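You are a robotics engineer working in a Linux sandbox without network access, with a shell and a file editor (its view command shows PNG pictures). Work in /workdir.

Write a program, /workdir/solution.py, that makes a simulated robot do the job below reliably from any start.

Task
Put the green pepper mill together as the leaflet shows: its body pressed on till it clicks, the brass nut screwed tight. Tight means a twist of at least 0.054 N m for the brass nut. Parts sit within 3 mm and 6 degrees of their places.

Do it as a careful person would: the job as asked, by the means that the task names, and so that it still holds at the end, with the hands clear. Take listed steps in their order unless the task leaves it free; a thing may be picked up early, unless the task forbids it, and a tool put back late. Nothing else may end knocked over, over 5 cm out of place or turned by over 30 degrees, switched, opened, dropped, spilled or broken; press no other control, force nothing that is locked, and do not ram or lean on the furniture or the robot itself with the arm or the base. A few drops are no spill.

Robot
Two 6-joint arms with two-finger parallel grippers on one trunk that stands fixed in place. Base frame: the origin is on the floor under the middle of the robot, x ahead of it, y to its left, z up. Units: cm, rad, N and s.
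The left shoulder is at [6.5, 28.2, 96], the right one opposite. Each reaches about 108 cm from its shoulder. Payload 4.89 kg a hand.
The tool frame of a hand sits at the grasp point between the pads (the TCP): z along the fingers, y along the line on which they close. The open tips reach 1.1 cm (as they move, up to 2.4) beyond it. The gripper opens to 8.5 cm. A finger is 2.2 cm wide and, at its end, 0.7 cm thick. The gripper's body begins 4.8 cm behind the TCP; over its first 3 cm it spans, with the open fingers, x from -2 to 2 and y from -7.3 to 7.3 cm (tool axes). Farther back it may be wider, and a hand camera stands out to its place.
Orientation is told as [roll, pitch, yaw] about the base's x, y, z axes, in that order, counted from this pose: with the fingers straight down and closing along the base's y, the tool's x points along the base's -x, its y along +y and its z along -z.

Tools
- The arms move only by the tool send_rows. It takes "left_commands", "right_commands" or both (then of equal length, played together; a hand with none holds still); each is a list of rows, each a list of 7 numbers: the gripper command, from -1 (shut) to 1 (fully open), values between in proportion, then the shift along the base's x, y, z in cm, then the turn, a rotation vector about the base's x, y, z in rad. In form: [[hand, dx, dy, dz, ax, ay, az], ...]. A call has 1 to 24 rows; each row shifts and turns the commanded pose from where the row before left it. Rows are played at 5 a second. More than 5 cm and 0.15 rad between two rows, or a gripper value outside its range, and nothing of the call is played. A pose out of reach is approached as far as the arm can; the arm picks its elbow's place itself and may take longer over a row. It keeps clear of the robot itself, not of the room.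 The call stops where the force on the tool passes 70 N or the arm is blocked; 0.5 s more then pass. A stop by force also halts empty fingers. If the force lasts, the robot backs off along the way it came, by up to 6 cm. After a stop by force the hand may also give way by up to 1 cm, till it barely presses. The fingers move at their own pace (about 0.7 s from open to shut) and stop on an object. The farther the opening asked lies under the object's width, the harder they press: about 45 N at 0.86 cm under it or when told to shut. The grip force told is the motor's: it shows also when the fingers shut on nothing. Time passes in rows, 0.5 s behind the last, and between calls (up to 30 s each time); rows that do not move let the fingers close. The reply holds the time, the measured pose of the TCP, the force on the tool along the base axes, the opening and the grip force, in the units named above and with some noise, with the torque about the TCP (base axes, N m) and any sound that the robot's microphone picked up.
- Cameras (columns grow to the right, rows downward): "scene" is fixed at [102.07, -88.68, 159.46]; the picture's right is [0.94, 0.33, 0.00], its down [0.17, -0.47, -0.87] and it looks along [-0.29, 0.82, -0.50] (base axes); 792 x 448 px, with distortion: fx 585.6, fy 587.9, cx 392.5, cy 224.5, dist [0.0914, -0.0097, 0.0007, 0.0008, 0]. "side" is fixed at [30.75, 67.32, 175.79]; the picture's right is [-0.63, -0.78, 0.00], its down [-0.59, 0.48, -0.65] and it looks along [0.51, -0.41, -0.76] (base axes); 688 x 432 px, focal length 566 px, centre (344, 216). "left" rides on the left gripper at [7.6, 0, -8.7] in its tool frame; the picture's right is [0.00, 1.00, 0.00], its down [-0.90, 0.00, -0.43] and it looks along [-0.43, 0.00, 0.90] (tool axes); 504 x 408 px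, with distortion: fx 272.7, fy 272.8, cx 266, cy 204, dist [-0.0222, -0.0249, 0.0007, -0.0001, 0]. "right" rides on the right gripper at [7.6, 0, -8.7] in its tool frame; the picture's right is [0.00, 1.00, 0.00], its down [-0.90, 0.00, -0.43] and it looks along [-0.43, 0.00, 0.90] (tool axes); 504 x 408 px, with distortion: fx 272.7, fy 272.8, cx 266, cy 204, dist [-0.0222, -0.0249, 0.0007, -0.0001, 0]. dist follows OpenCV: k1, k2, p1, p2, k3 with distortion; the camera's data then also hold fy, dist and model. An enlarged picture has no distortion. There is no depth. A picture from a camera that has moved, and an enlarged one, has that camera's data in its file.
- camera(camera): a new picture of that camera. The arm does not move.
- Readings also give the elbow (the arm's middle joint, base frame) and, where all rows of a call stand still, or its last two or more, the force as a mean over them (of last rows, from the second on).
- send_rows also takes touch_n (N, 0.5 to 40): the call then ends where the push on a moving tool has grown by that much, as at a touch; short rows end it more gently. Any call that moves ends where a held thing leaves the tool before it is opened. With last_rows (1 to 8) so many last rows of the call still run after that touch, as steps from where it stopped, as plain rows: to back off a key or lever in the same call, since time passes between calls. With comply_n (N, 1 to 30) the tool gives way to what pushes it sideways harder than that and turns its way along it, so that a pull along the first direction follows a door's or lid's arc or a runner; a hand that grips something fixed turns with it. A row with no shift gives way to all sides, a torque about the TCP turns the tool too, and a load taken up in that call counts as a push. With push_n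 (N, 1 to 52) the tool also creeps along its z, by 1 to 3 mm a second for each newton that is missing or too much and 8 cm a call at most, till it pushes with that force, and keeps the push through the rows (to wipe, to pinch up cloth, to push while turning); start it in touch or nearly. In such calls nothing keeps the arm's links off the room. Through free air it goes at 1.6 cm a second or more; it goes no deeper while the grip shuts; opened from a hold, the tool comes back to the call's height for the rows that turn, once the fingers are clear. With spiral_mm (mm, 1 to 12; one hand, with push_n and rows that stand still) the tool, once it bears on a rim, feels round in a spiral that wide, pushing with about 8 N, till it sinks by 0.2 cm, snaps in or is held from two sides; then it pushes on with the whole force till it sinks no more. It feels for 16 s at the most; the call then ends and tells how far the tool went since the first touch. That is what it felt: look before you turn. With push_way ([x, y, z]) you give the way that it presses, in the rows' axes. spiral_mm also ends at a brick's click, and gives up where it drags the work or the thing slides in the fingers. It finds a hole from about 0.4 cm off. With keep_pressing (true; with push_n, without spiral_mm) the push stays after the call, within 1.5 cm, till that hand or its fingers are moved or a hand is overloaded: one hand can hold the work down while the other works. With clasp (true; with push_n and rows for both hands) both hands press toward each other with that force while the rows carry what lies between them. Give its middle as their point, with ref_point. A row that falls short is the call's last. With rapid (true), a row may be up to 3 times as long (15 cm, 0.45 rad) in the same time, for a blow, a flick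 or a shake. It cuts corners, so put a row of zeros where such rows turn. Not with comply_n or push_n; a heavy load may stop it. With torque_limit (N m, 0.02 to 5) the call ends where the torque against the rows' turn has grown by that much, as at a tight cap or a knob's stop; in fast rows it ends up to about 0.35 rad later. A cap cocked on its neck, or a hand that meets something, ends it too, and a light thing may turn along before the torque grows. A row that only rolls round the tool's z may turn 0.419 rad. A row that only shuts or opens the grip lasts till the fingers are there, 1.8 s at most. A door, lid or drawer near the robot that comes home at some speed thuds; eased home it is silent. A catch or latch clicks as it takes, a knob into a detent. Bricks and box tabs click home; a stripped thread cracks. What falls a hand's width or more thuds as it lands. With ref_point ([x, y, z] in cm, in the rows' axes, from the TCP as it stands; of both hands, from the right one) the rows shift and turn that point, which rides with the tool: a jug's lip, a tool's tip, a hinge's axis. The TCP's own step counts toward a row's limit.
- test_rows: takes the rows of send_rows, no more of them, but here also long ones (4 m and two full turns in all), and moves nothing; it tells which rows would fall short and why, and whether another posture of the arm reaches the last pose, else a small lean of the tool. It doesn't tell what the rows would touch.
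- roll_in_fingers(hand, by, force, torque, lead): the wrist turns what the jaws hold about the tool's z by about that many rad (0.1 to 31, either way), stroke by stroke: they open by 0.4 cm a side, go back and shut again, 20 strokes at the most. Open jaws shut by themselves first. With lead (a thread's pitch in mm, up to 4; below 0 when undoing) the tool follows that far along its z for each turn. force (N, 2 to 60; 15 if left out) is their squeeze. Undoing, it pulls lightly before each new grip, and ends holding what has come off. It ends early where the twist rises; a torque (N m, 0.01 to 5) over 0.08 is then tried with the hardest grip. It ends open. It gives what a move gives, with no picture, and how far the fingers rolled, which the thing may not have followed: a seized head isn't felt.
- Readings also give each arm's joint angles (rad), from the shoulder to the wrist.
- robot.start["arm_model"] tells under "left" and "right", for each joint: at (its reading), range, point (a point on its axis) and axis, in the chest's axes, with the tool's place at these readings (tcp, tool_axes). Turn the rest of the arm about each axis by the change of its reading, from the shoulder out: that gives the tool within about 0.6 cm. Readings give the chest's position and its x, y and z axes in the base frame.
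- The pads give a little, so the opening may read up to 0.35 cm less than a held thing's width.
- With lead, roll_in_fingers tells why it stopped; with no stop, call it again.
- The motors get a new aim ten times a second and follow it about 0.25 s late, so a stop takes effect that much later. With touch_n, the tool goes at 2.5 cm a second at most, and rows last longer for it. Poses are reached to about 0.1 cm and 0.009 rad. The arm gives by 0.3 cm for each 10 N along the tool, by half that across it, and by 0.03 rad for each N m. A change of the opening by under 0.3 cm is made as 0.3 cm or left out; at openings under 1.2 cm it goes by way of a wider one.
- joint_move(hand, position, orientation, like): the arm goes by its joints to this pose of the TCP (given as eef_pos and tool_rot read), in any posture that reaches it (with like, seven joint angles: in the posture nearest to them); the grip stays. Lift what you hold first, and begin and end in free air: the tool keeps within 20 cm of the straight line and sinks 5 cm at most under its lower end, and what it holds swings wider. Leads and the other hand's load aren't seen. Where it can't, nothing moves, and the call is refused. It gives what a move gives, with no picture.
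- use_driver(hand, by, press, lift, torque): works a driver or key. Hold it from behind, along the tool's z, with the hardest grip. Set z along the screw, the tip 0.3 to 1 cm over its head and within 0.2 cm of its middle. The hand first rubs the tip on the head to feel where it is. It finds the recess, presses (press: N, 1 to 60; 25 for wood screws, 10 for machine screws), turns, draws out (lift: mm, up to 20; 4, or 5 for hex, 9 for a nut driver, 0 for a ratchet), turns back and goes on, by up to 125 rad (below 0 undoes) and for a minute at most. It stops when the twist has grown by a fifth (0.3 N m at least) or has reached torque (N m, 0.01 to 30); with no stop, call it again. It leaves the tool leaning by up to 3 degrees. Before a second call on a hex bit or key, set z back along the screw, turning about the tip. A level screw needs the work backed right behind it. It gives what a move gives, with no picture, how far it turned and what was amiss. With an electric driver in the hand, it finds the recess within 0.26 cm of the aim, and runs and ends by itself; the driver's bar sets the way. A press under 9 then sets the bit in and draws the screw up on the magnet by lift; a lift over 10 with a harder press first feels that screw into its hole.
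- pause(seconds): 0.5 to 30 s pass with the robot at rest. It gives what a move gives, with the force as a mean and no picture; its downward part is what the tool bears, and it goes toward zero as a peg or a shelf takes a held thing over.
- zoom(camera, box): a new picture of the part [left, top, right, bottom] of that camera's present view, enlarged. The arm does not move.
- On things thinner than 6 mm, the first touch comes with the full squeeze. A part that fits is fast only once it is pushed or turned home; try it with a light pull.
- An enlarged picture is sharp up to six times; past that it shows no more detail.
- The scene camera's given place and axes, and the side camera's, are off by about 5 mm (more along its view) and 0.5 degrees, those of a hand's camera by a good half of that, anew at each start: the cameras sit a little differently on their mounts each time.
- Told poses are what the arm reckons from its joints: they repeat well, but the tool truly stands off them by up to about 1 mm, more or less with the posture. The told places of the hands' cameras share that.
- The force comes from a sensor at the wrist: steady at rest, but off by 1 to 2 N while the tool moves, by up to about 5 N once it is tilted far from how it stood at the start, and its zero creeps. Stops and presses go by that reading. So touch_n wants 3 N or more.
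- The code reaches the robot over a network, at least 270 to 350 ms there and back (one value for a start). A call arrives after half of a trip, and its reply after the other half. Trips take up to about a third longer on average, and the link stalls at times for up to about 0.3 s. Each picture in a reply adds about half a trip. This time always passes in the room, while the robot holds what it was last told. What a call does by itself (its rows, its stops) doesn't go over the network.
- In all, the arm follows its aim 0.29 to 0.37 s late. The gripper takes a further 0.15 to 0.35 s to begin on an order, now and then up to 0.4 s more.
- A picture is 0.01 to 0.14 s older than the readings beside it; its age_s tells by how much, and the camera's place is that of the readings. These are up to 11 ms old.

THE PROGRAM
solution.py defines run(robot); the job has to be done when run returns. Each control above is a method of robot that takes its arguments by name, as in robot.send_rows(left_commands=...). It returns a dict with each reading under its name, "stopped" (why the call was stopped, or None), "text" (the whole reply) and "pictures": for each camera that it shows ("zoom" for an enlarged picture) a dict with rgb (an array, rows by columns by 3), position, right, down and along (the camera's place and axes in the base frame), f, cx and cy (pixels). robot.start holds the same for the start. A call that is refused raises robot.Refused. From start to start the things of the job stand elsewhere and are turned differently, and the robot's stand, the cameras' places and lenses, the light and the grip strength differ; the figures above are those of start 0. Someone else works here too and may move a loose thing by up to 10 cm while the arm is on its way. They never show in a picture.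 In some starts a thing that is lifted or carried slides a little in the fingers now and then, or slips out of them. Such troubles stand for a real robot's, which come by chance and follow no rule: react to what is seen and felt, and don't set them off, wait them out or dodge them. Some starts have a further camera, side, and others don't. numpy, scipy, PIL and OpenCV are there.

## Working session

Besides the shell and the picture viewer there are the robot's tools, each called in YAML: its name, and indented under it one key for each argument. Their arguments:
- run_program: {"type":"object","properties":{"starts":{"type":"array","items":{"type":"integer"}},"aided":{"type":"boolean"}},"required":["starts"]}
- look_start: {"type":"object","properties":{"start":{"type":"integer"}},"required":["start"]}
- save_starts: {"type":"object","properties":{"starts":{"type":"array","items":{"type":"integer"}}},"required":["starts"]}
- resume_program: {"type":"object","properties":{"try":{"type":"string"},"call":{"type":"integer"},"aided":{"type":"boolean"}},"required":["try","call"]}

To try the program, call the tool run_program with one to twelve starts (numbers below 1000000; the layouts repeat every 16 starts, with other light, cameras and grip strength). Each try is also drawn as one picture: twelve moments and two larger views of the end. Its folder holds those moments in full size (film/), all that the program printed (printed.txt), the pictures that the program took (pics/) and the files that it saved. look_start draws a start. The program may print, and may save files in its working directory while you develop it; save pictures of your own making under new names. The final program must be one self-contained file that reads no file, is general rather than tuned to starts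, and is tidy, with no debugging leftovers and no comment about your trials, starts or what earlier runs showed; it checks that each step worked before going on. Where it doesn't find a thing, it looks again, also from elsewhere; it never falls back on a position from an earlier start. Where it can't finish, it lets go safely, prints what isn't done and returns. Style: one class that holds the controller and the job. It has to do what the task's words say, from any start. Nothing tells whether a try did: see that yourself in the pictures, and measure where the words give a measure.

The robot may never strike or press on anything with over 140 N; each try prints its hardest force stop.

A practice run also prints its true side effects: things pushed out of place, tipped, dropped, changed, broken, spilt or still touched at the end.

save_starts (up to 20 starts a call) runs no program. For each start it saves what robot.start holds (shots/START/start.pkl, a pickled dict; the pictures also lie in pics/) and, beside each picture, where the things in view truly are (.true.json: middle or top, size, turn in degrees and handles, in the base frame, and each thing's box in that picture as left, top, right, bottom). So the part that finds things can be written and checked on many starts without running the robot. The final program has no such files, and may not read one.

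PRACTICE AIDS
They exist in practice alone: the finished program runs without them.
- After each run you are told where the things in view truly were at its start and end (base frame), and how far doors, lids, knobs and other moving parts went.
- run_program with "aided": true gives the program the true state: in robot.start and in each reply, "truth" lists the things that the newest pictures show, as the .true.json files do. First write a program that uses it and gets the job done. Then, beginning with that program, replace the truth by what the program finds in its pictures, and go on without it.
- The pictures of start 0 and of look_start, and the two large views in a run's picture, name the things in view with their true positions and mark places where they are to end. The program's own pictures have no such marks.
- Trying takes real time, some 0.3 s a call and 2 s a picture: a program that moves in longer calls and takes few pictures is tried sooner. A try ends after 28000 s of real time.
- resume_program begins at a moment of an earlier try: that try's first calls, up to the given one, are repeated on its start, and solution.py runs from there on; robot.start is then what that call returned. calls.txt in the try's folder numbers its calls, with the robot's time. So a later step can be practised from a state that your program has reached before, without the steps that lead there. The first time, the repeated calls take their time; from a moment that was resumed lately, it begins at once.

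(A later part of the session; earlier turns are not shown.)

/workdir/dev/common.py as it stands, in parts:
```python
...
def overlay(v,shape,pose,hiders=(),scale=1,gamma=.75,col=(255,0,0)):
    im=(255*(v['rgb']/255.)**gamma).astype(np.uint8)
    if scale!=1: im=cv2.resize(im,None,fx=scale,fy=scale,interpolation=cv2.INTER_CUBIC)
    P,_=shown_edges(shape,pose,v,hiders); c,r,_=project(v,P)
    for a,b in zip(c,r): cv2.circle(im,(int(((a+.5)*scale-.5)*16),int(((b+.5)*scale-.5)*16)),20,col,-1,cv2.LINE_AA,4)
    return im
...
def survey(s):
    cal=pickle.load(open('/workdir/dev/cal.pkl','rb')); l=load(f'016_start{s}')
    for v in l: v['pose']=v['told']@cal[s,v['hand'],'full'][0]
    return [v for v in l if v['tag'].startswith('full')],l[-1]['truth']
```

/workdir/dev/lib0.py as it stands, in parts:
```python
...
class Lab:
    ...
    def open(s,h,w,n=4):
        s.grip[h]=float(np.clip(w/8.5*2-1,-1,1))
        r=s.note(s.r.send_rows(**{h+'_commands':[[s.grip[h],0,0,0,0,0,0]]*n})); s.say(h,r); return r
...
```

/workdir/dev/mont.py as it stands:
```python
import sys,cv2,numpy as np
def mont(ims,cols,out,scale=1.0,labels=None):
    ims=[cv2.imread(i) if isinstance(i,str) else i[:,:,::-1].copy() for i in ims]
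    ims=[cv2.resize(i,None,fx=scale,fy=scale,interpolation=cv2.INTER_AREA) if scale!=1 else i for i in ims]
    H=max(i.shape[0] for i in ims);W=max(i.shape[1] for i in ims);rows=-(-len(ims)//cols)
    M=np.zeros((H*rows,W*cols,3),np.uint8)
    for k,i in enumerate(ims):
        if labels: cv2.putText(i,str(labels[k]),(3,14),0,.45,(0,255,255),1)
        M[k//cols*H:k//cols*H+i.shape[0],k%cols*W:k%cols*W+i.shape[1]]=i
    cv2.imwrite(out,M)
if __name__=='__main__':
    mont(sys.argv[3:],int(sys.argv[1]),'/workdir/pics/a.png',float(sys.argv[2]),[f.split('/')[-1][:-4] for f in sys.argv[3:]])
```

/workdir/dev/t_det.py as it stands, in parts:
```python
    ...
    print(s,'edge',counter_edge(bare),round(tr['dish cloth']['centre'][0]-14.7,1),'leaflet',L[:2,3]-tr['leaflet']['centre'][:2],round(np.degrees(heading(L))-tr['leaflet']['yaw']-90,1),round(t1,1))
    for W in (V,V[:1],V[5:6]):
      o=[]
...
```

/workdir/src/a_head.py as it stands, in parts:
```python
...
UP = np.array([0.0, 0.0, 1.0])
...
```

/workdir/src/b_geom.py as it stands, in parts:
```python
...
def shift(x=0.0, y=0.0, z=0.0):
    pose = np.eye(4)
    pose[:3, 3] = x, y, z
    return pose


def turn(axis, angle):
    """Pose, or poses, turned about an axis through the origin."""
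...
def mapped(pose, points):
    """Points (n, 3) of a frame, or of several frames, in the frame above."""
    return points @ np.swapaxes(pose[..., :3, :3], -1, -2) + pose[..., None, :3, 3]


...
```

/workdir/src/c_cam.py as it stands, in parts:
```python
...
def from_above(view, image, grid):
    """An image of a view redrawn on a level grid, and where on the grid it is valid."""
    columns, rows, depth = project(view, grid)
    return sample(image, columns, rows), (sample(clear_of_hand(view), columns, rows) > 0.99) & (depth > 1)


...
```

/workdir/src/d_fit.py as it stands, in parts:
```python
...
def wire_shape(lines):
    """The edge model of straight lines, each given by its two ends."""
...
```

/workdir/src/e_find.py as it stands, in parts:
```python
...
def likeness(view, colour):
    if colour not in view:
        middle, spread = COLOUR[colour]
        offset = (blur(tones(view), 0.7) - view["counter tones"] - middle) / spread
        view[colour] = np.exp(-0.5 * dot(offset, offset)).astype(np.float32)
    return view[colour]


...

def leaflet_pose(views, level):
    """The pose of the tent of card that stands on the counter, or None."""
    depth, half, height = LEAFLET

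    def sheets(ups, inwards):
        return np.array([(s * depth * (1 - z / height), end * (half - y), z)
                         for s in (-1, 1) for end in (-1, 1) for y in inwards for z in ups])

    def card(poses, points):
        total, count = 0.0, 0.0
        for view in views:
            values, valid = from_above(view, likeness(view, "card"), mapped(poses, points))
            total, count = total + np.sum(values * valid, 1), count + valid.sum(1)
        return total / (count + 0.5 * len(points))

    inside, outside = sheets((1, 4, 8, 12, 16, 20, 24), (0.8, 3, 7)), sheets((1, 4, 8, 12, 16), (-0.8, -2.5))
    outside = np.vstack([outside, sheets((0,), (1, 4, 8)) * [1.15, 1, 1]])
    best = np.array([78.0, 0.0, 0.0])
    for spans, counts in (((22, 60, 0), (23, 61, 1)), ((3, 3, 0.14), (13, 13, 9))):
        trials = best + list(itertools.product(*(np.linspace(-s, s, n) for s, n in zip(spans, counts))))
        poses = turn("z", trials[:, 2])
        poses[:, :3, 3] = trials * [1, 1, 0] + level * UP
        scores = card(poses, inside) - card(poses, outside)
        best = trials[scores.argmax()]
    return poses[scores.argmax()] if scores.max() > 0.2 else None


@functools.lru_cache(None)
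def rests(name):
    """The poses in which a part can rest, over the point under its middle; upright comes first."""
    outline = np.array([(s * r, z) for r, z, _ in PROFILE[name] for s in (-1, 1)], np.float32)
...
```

View /workdir/pics/a.png

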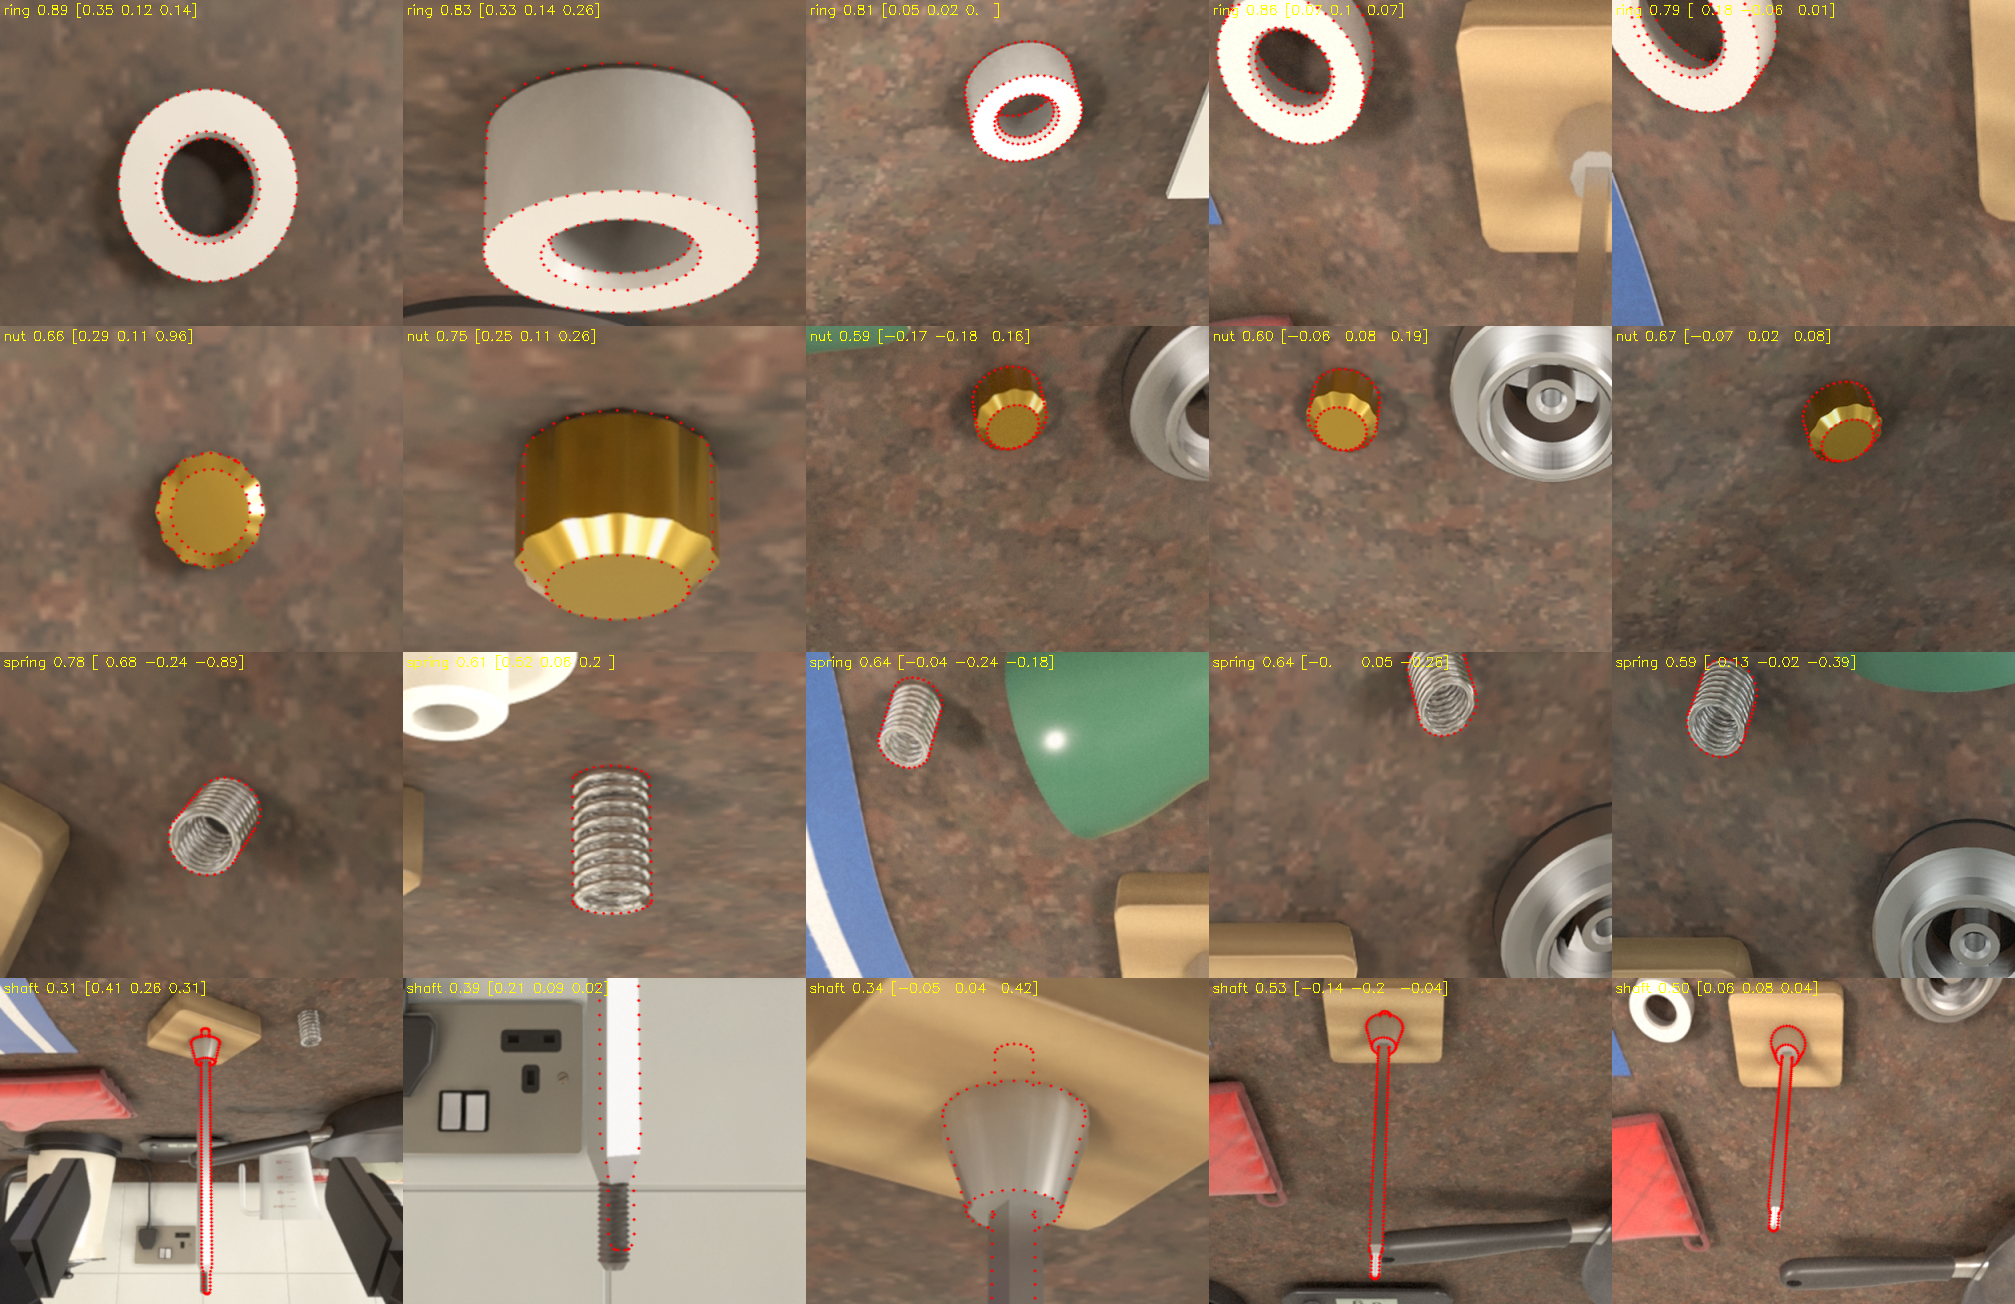

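```bash
cd /workdir && cat > dev/t_leaf.py <<'E'
exec(open('dev/common.py').read())
d,h,H=LEAFLET
lines=[[(0,-h,H),(0,h,H)]]+[[(s*d,-h,0),(s*d,h,0)] for s in(-1,1)]+[[(s*d,e*h,0),(0,e*h,H)] for s in(-1,1) for e in(-1,1)]
ims=[]
for s in (17,18):
    V,tr=survey(s); t=tr['leaflet']; T=shift(*t['centre'][:2],90)@turn('z',np.radians(t['yaw']+90))
    for i in (1,5,6,9): ims.append(overlay(V[i],wire_shape(lines),T))
mont(ims,4,'pics/a.png')
E
python3 dev/t_leaf.py
```

```text
(no output)
```

View /workdir/pics/a.png

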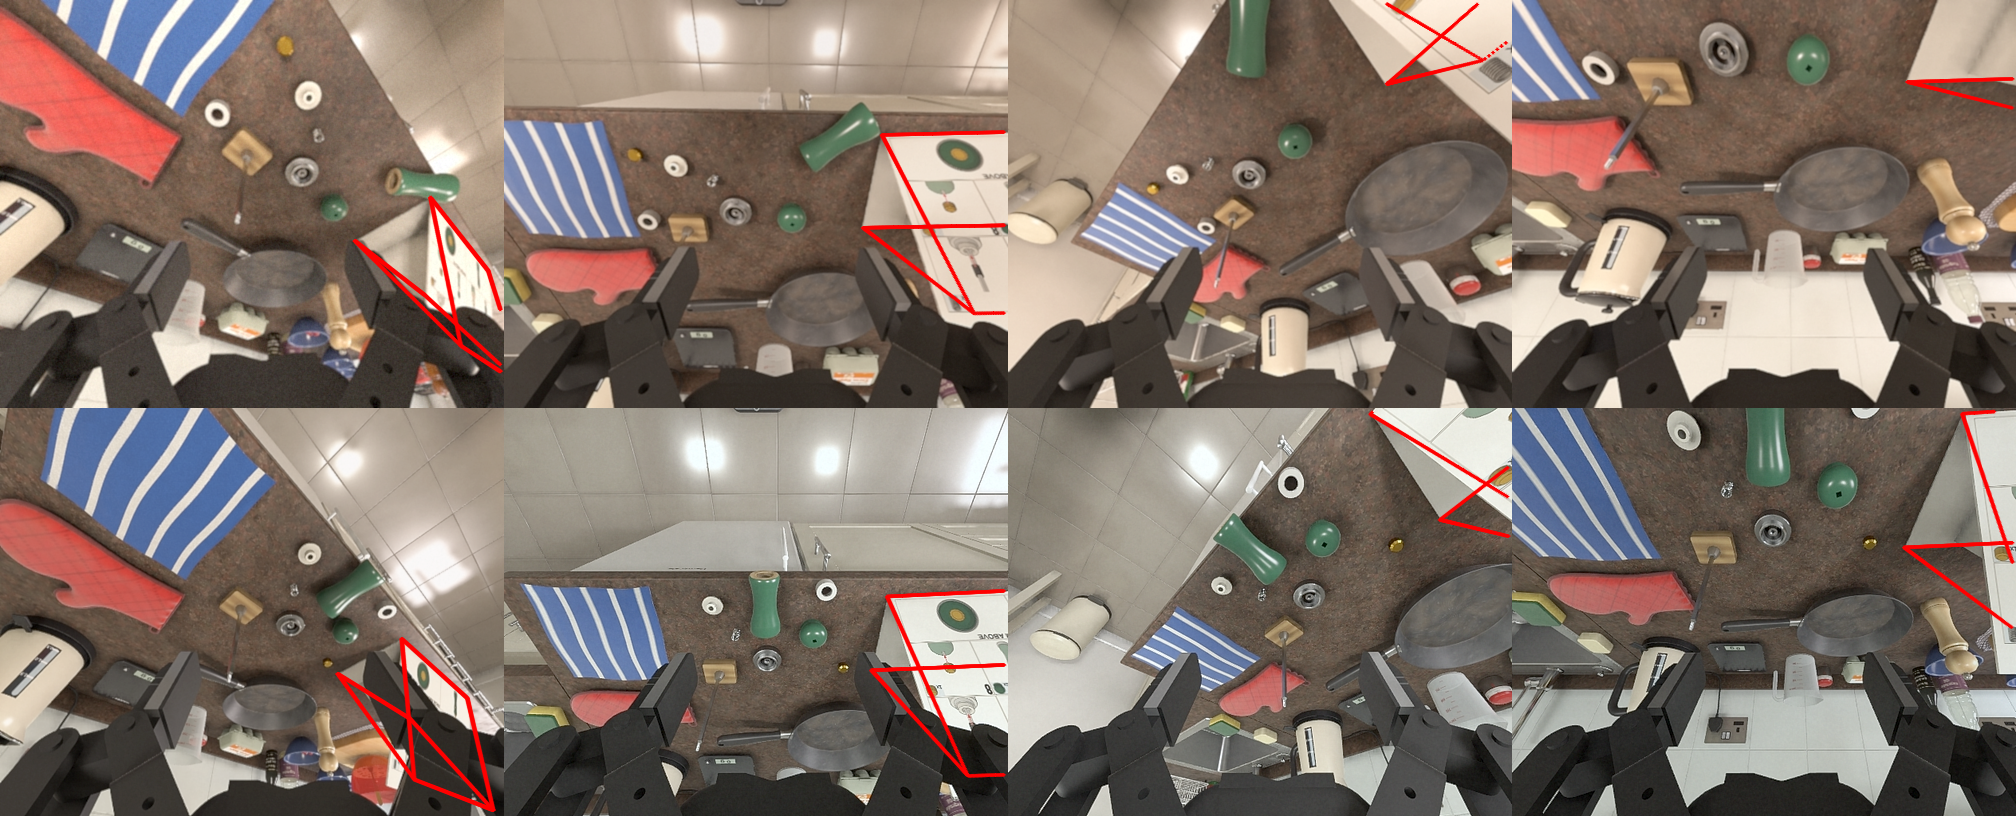

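```bash
cd /workdir && python3 - <<'E'
s=open('src/e_find.py').read()
a=s.index('def leaflet_pose'); b=s.index('@functools.lru_cache(None)\ndef rests')
s=s[:a]+'''def leaflet_pose(views, level):
    """The pose of the tent of card that stands on the counter, or None."""
    depth, half, height = LEAFLET

    def shell(grow, heights, inwards):
        return np.array([(across * (depth * (1 - z / height) + grow), end * (half - y), z) for z in heights
                         for across in (-1, -0.5, 0, 0.5, 1) for end in (-1, 1) for y in inwards
                         if abs(across) == 1 or y == inwards[0]])

    def card(poses, points):
        least = np.full((len(poses), len(points)), 2.0)
        for view in views:
            shown = np.maximum(likeness(view, "card"), 1 - 2 * likeness(view, "counter") - likeness(view, "steel"))
            values, valid = from_above(view, shown, mapped(poses, points))
            least = np.where(valid, np.minimum(least, values), least)
        return np.where(least < 2, least - 0.3, 0).mean(1)

    best = np.array([78.0, 0.0, 0.0])
    for margin, spans, counts in ((1.5, (22, 60, 0), (23, 61, 1)), (0.6, (2.4, 2.4, 0.14), (13, 13, 11))):
        trials = best + list(itertools.product(*(np.linspace(-s, s, n) for s, n in zip(spans, counts))))
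        poses = turn("z", trials[:, 2])
        poses[:, :3, 3] = trials * [1, 1, 0] + level * UP
        scores = (card(poses, shell(-margin, (0, 4, 9, 14, 19), (margin, 4, 9, 15)))
                  - card(poses, shell(margin, (0, 3, 8), (-margin, 3, 7, 12))))
        best = trials[scores.argmax()]
    print(round(scores.max(),2),end=' ')
    return poses[scores.argmax()] if scores.max() > 0.1 else None


'''+s[b:]
s=s.replace('''            shown = np.maximum(likeness(view, "card"), 1 - 2 * likeness(view, "counter") - likeness(view, "steel"))
            values, valid = from_above(view, shown, mapped(poses, points))''','''            values, valid = from_above(view, likeness(view, "card"), mapped(poses, points))''')
open('src/e_find.py','w').write(s)
s=open('dev/t_det.py').read()
s=s.replace("for W in (V,V[:1],V[5:6]):","for W in (V,):")
open('dev/t_det.py','w').write(s)
E
python3 dev/t_det.py
```

```text
foot [0, 90, 180]; shaft [0, 93, 180]; ring [0, 90, 180]; spring [0, 90, 180]; body [0, 91, 180]; guide [0, 43, 67, 90, 138, 180]; top [0, 80, 102, 133, 163, 178]; nut [0, 89, 128, 180]; 
0.11 16 edge 67.75 67.0 leaflet [-25.8 -46.1] -1.0 0.4
    foot #0 0.67 0.3 | ring #1 0.66 0.4 | spring #0 0.74 0.2 | body #0 0.64 0.8 | guide #0 0.72 0.3 | top #0 0.74 0.1 | nut #0 0.67 0.2 | rack #0 0.49 0.2 1.4
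0.16 17 edge 58.5 52.0 leaflet [ 0.  -0.9] 1.2 0.4
    foot #0 0.68 0.0 | ring #1 0.71 0.3 | spring #0 0.70 0.2 | body #0 0.66 0.6 | guide #0 0.70 0.1 | top #0 0.77 0.4 | nut #0 0.63 0.2 | rack #0 0.53 0.0 1.2
0.12 18 edge 63.0 62.0 leaflet [ 0.3 -1.1] 0.2 0.4
    foot #0 0.62 0.3 | ring #1 0.71 0.2 | spring #0 0.65 0.2 | body #0 0.65 0.9 | guide #0 0.74 0.1 | top #0 0.74 0.2 | nut #0 0.61 0.0 | rack #0 0.47 0.2 1.2
0.14 19 edge 63.25 62.0 leaflet [ 20.7 -70.6] 5.2 0.4
    foot #0 0.63 0.2 | ring #1 0.74 0.3 | spring #0 0.62 0.3 | body #0 0.68 0.8 | guide #0 0.74 0.1 | top #0 0.70 0.1 | nut #0 0.63 0.2 | rack #0 0.48 0.2 1.2
0.14 20 edge 68.0 67.0 leaflet [-26.6 -56.8] 0.0 0.4
    foot #0 0.64 0.2 | ring #1 0.74 0.4 | spring #0 0.72 0.1 | body #2 0.36 0.7 | guide #0 0.75 0.2 | top #0 0.77 0.4 | nut #0 0.69 0.2 | rack #0 0.50 0.3 1.2
0.15 21 edge 53.25 52.0 leaflet [-0.2  0. ] 0.6 0.4
    foot #0 0.61 0.3 | ring #1 0.70 0.3 | spring #0 0.59 0.2 | body #0 0.38 1.1 | guide #0 0.73 0.2 | top #0 0.74 0.1 | nut #0 0.66 0.2 | rack #0 0.45 0.3 1.2
0.16 25 edge 57.25 52.0 leaflet [-0.4  0.6] 0.0 0.4
    foot #0 0.61 0.2 | ring #1 0.69 0.1 | spring #0 0.62 0.4 | body #0 0.48 1.4 | guide #0 0.81 0.1 | top #0 0.75 0.1 | nut #0 0.61 0.0 | rack #0 0.53 0.1 1.3
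0.14 31 edge 58.25 57.0 leaflet [0.1 0.1] 1.6 0.4
    foot #0 0.62 0.2 | ring #1 0.73 0.1 | spring #2 0.55 0.2 | body #2 0.31 1.2 | guide #0 0.76 0.2 | top #0 0.74 0.3 | nut #0 0.67 0.2 | rack #0 0.47 0.3 1.2
```

```bash
cd /workdir && ls && ls src dev && wc -l src/*.py && cat src/a_head.py src/a_shapes.py src/b_geom.py
```

```text
dev
pics
runs
shots
solution.py
src
start0
summ.py
dev:
cal.pkl
common.py
e1.py
e10.py
e2.py
e3.py
e4.py
e5.py
e6.py
e7.py
e8.py
e9.py
l003.pkl
lib0.py
lib1.py
mont.py
refine.py
t_cal.py
t_cal2.py
t_col.py
t_det.py
t_fing.py
t_fing2.py
t_fing3.py
t_fing4.py
t_hand.py
t_kin.py
t_leaf.py
t_mount.py
t_prof0.py
t_prof1.py
t_prof2.py
v1.py
v2.py

src:
a_head.py
a_shapes.py
b_geom.py
c_cam.py
d_fit.py
e_find.py
   22 src/a_head.py
   37 src/a_shapes.py
  175 src/b_geom.py
  114 src/c_cam.py
  151 src/d_fit.py
  105 src/e_find.py
  604 total
"""Assembles the pepper mill: foot, shaft, ring, spring, body, guide, top, nut.

Lengths are in cm. A pose is a 4 x 4 matrix in the base frame. A part's own
frame has its origin in the middle of its underside and z along its axis.
"""
import functools
import itertools

import cv2
import numpy as np
from scipy import ndimage
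from scipy.optimize import least_squares
from scipy.sparse.csgraph import dijkstra
from scipy.spatial.transform import Rotation

SIDE = {"left": 1, "right": -1}
OTHER = {"left": "right", "right": "left"}
UP = np.array([0.0, 0.0, 1.0])
DOWNWARD = np.diag([-1.0, 1.0, -1.0, 1.0])
FULL_OPENING = 8.5
PAD_HALF_WIDTH = 1.1

# Half-sections of the parts: corners (radius, height, whether the corner shows as a line).
PROFILE = {
    "foot": [(1.6, 0, 0), (3.1, 0, 1), (3.1, 0.2, 1), (3.1, 1.48, 1), (3.0, 1.6, 1), (2.25, 1.6, 0), (2.25, 2.5, 1),
             (2.14, 2.6, 1), (1.94, 2.6, 1), (1.84, 2.5, 1), (1.84, 1.6, 0), (1.48, 1.6, 1)],
    "shaft": [(0, 0, 0), (0.3, 0, 0), (0.3, 1.1, 0), (1.1, 1.1, 1), (0.72, 2.7, 1), (0.32, 2.7, 0), (0.32, 16.5, 0),
              (0.2, 16.9, 0), (0.2, 17.9, 0), (0.12, 18, 0), (0, 18, 0)],
    "ring": [(1.33, 0, 1), (1.79, 0, 1), (1.8, 1.8, 1), (1.04, 1.8, 1), (0.94, 1.6, 1)],
    "spring": [(0, 0, 0), (0.69, 0, 0), (0.69, 2.4, 0), (0, 2.4, 0)],
    "body": [(2.34, 0, 1), (2.76, 0, 1), (2.86, 0.9, 0), (2.79, 1.8, 0), (2.29, 3.8, 0), (2.08, 5.8, 0), (2.09, 7, 0),
             (2.28, 8.8, 0), (2.59, 10.3, 0), (2.6, 10.9, 0), (2.45, 11.2, 1), (1.56, 11.2, 1), (1.49, 11.06, 1),
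             (1.45, 3.0, 0), (2.3, 1.2, 0)],
    "guide": [(0.64, 0, 1), (1.29, 0, 0), (1.45, 0.15, 0), (1.45, 1.2, 0), (1.9, 1.2, 1), (1.9, 1.5, 1), (0.9, 1.5, 0),
              (0.9, 2.4, 1), (0.8, 2.5, 1), (0.47, 2.5, 1)],
    "top": [(0, 0, 0), (2.33, 0, 1), (2.35, 0.14, 1), (1.99, 0.53, 0), (2.51, 1.4, 0), (2.76, 2.43, 0), (2.57, 3.3, 0),
            (1.85, 4.08, 0), (0.9, 4.37, 0), (0, 4.4, 0)],
    "nut": [(0, 0, 0), (1.07, 0, 1), (1.09, 1.23, 0), (0.8, 1.6, 1), (0, 1.6, 0)],
}

# Edges of the fully open pads, in the tool frame.
PAD_LINES = [[(x0, s * y0, z0), (x1, s * y1, z1)] for s in (-1, 1) for (x0, y0, z0), (x1, y1, z1) in (
    ((-1.1, 4.26, -2.62), (-1.1, 4.26, 0.4)), ((1.1, 4.41, -2.62), (1.1, 4.41, 0.4)),
    ((1.1, 4.92, -2.62), (1.1, 4.92, 0.4)), ((-1.1, 4.28, -2.62), (-1.1, 4.42, -2.62)),
    ((1.1, 4.41, -2.62), (-1.1, 4.41, -2.62)), ((1.0, 4.33, 0.92), (1.0, 4.8, 0.92)))]
HEIGHT = {name: max(corner[1] for corner in profile) for name, profile in PROFILE.items()}
RADIUS = {name: max(corner[0] for corner in profile) for name, profile in PROFILE.items()}
RACK_HALF = (3.5, 3.0, 0.9)
LEAFLET = (9.65, 21.0, 26.5)

# Colours as tones (see there) over those of the counter: middle and spread.
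COLOUR = {
    "counter": ((0, 0, 0), (0.35, 0.15, 0.1)), "steel": ((0.4, -0.3, -0.15), (0.35, 0.12, 0.08)),
    "white": ((1.0, -0.33, -0.14), (0.3, 0.15, 0.12)), "green": ((0, -1.15, 0.13), (0.6, 0.35, 0.15)),
    "brass": ((0.15, 0.15, 0.88), (0.6, 0.25, 0.3)), "wood": ((0.53, 0.05, 0.26), (0.25, 0.12, 0.1)),
    "card": ((0.7, -0.3, -0.1), (0.6, 0.15, 0.12)),
}
COLOUR_OF = {"foot": "steel", "shaft": "steel", "ring": "white", "spring": "steel", "body": "green",
             "guide": "white", "top": "green", "nut": "brass", "rack": "wood"}

# ------------------------------------------------------------------ geometry

def shift(x=0.0, y=0.0, z=0.0):
    pose = np.eye(4)
    pose[:3, 3] = x, y, z
    return pose


def turn(axis, angle):
    """Pose, or poses, turned about an axis through the origin."""
    angle = np.asarray(angle, float)
    axis = np.eye(3)["xyz".index(axis)] if isinstance(axis, str) else axis
    pose = np.tile(np.eye(4), angle.shape + (1, 1))
    rotation = Rotation.from_rotvec(angle.reshape(-1, 1) * axis).as_matrix()
    pose[..., :3, :3] = rotation.reshape(angle.shape + (3, 3))
    return pose


def mapped(pose, points):
    """Points (n, 3) of a frame, or of several frames, in the frame above."""
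    return points @ np.swapaxes(pose[..., :3, :3], -1, -2) + pose[..., None, :3, 3]


def inverted(pose):
    return np.linalg.inv(pose)


def length(vectors):
    return np.linalg.norm(vectors, axis=-1)


def unit(vectors):
    return vectors / (length(vectors)[..., None] + 1e-12)


def dot(a, b):
    return np.sum(a * b, axis=-1)


def rotation_between(start, end):
    return Rotation.from_matrix(end[..., :3, :3] @ np.swapaxes(start[..., :3, :3], -1, -2)).as_rotvec()


def lean(pose):
    """Angle of a frame's z from the vertical, in degrees."""
    return float(np.degrees(np.arccos(np.clip(pose[2, 2], -1, 1))))


def heading(pose):
    return float(np.arctan2(pose[1, 0], pose[0, 0]))


def pointing(tilt, azimuth):
    """The tool tilted from straight down, camera underneath, toward an azimuth (degrees)."""
    return turn("z", np.radians(azimuth)) @ turn("y", -np.radians(tilt)) @ DOWNWARD


def box(pose, half):
    return "box", inverted(pose), np.array(half, float)


def cylinder(pose, radius, bottom, top):
    return "cylinder", inverted(pose @ shift(z=(bottom + top) / 2)), np.array([radius, (top - bottom) / 2])


def tent(pose, half_depth, half_length, height):
    return "tent", inverted(pose), np.array([half_depth, half_length, height])


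def distance(points, solid):
    """Signed distance of points from a box, a cylinder or a tent."""
    kind, to_local, size = solid
    x, y, z = np.moveaxis(points @ to_local[:3, :3].T + to_local[:3, 3], -1, 0)
    if kind == "cylinder":
        gaps = [np.hypot(x, y) - size[0], abs(z) - size[1]]
    elif kind == "tent":
        slope = (abs(x) * size[2] + (z - size[2]) * size[0]) / np.hypot(size[0], size[2])
        gaps = [np.maximum(slope, z - size[2]), abs(y) - size[1]]
    else:
        gaps = [abs(x) - size[0], abs(y) - size[1], abs(z) - size[2]]
    outside = np.sqrt(sum(np.maximum(gap, 0) ** 2 for gap in gaps))
    return outside + np.minimum(functools.reduce(np.maximum, gaps), 0)


# ------------------------------------------------------------- arm and hand

SHOULDER = np.array([6.0, 42.0, 96.0])
UPPER_ARM, FOREARM, WRIST_OFFSET, WRIST_LINK, HAND_LENGTH = 42.5, 39.2, 13.4, 10.0, 24.2
JOINT_LEVER = np.array([70.0, 50.0, 40.0, 25.0, 25.0, 12.0])


def arm_plane(swing):
    forward = np.stack([np.cos(swing), np.sin(swing), np.zeros_like(swing)], -1)
    return forward, np.cross(UP, forward)


def joints_for(side, poses):
    """Swing, shoulder, elbow, wrist pitch, wrist yaw and roll; the elbow is 0 out of reach."""
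    x, z = poses[..., :3, 0], poses[..., :3, 2]
    wrist = poses[..., :3, 3] - HAND_LENGTH * z - SHOULDER * [1, side, 1]
    span = np.maximum(length(wrist[..., :2]), WRIST_OFFSET)
    swing = np.arctan2(wrist[..., 1], wrist[..., 0]) + side * np.arcsin(WRIST_OFFSET / span)
    forward, normal = arm_plane(swing)
    link = unit(np.cross(z, normal))
    reach = wrist - WRIST_LINK * link
    out, up = dot(reach, forward), reach[..., 2]
    elbow = np.arccos(np.clip((out ** 2 + up ** 2 - UPPER_ARM ** 2 - FOREARM ** 2) / (2 * UPPER_ARM * FOREARM), -1, 1))
    shoulder = np.arctan2(out, up) - np.arctan2(FOREARM * np.sin(elbow), UPPER_ARM + FOREARM * np.cos(elbow))
    pitch = np.arctan2(-link[..., 2], dot(link, forward))
    yaw = np.arccos(np.clip(-side * dot(z, normal), -1, 1))
    roll = np.arctan2(side * dot(np.cross(z, link), x), -dot(link, x))
    return np.stack([swing, shoulder, elbow, pitch, yaw, roll], -1)


def arm_at(side, joints):
    """The tool's poses and the centres and radii of spheres that cover the arm."""
    swing, shoulder, elbow, pitch, yaw, roll = (joints[..., i, None] for i in range(6))
    forward, normal = arm_plane(swing[..., 0])
    inward = -side * normal
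    base = SHOULDER * [1, side, 1]
    knee = base + UPPER_ARM * (np.sin(shoulder) * forward + np.cos(shoulder) * UP)
    end = knee + FOREARM * (np.sin(shoulder + elbow) * forward + np.cos(shoulder + elbow) * UP)
    link = np.cos(pitch) * forward - np.sin(pitch) * UP
    z = np.cos(yaw) * inward + np.sin(yaw) * np.cross(normal, link)
    x = -np.cos(roll) * link + side * np.sin(roll) * np.cross(z, link)
    corner = end + WRIST_OFFSET * inward
    wrist = corner + WRIST_LINK * link
    poses = np.tile(np.eye(4), joints.shape[:-1] + (1, 1))
    poses[..., :3, :] = np.stack([x, np.cross(z, x), z, wrist + HAND_LENGTH * z], -1)
    spheres = [(knee + (end - knee) * t + 0.7 * inward, 5.2) for t in np.linspace(0.1, 0.9, 9)]
    spheres += [(end + t * inward, 5.5) for t in (-1.5, 2, 6, 10, 13.4)]
    spheres += [(knee + t * inward, 7.0) for t in (2, 8, 14)]
    spheres += [(corner + t * link, 5.3) for t in (-1.5, 3.5, 7, 11)]
    spheres += [(wrist + t * z, 5.2) for t in (-2, 2, 5.5, 9, 12)]
    return poses, np.stack([c for c, _ in spheres], -2), np.array([r for _, r in spheres])


def joint_room(joints):
    """How far a posture stays from joint limits and singularities, scaled like a gap in cm."""
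    _, shoulder, elbow, pitch, yaw, roll = np.moveaxis(joints, -1, 0)
    return np.min([10 * (elbow - 0.2), 10 * (2.7 - elbow), 5 * (yaw - 0.35), 5 * (2.75 - yaw),
                   10 * (2.95 - abs(roll)), 10 * (2.0 - abs(pitch)), 10 * (1.6 - abs(shoulder))], axis=0)


def finger_reach(opening):
    return float(np.interp(opening, [0, 2, 4, 6, 8.5], [2.45, 2.47, 2.3, 1.94, 1.15]))


@functools.lru_cache(None)
def hand_spheres(opening):
    """Rows of x, y, z and radius in the tool frame; the first rows are the bulky parts."""
    tip, half = finger_reach(opening), opening / 2
    spheres = [(x, y, z, 2.3) for x, z in ((7.6, -9.3), (8.0, -10.6), (4.6, -10.5)) for y in (-0.7, 0.7)]
    spheres += [(-4.1, y, z, 2.1) for y in (-0.6, 0.6) for z in (-9.1, -11.2)]
    spheres += [(0, y, -7.0, 2.6) for y in (-3, 0, 3)] + [(0, 0, -10.5, 4.0)]
    for s in (-1, 1):
        spheres += [(x, s * (half + 0.35), tip - z, 0.4) for x in (-0.75, 0, 0.75) for z in (0.4, 1.3, 2.3, 3.3)]
        spheres += [(x, s * (half + y), tip - 0.05, 0.05) for x in (-1.05, 1.05) for y in (0.05, 0.65)]
        for x in (-0.65, 0.65):
            spheres += [(x, s * (half + 0.85), tip - z, 0.75) for z in (1.5, 2.8)]
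            spheres += [(x, s * (half + y), tip - z, 1.2) for y, z in ((1.1, 4.6), (2.2, 5.6))]
            spheres += [(x, s * (3.2 + 0.65 * half), -4.8, 1.5), (x, s * (5.0 + 0.27 * half), -7.4, 1.7)]
    return np.array(spheres, float)


def hand_solids(tool, opening):
    """Boxes for what of the hand may hide things from its own camera."""
    tip, half = finger_reach(opening), opening / 2
    solids = [box(tool @ shift(z=-7.5), (2.1, 7.5, 2.9))]
    for s in (-1, 1):
        solids.append(box(tool @ shift(0, s * (half + 0.37), tip - 1.9), (1.15, 0.42, 1.95)))
        solids.append(box(tool @ shift(0, s * (half + 1.1), tip - 2.6), (1.2, 0.55, 1.9)))
        solids.append(box(tool @ shift(0, s * (half / 2 + 3.2), tip - 5.8), (2.0, 3.7 - half / 2 + 0.5, 2.1)))
    return solids
```

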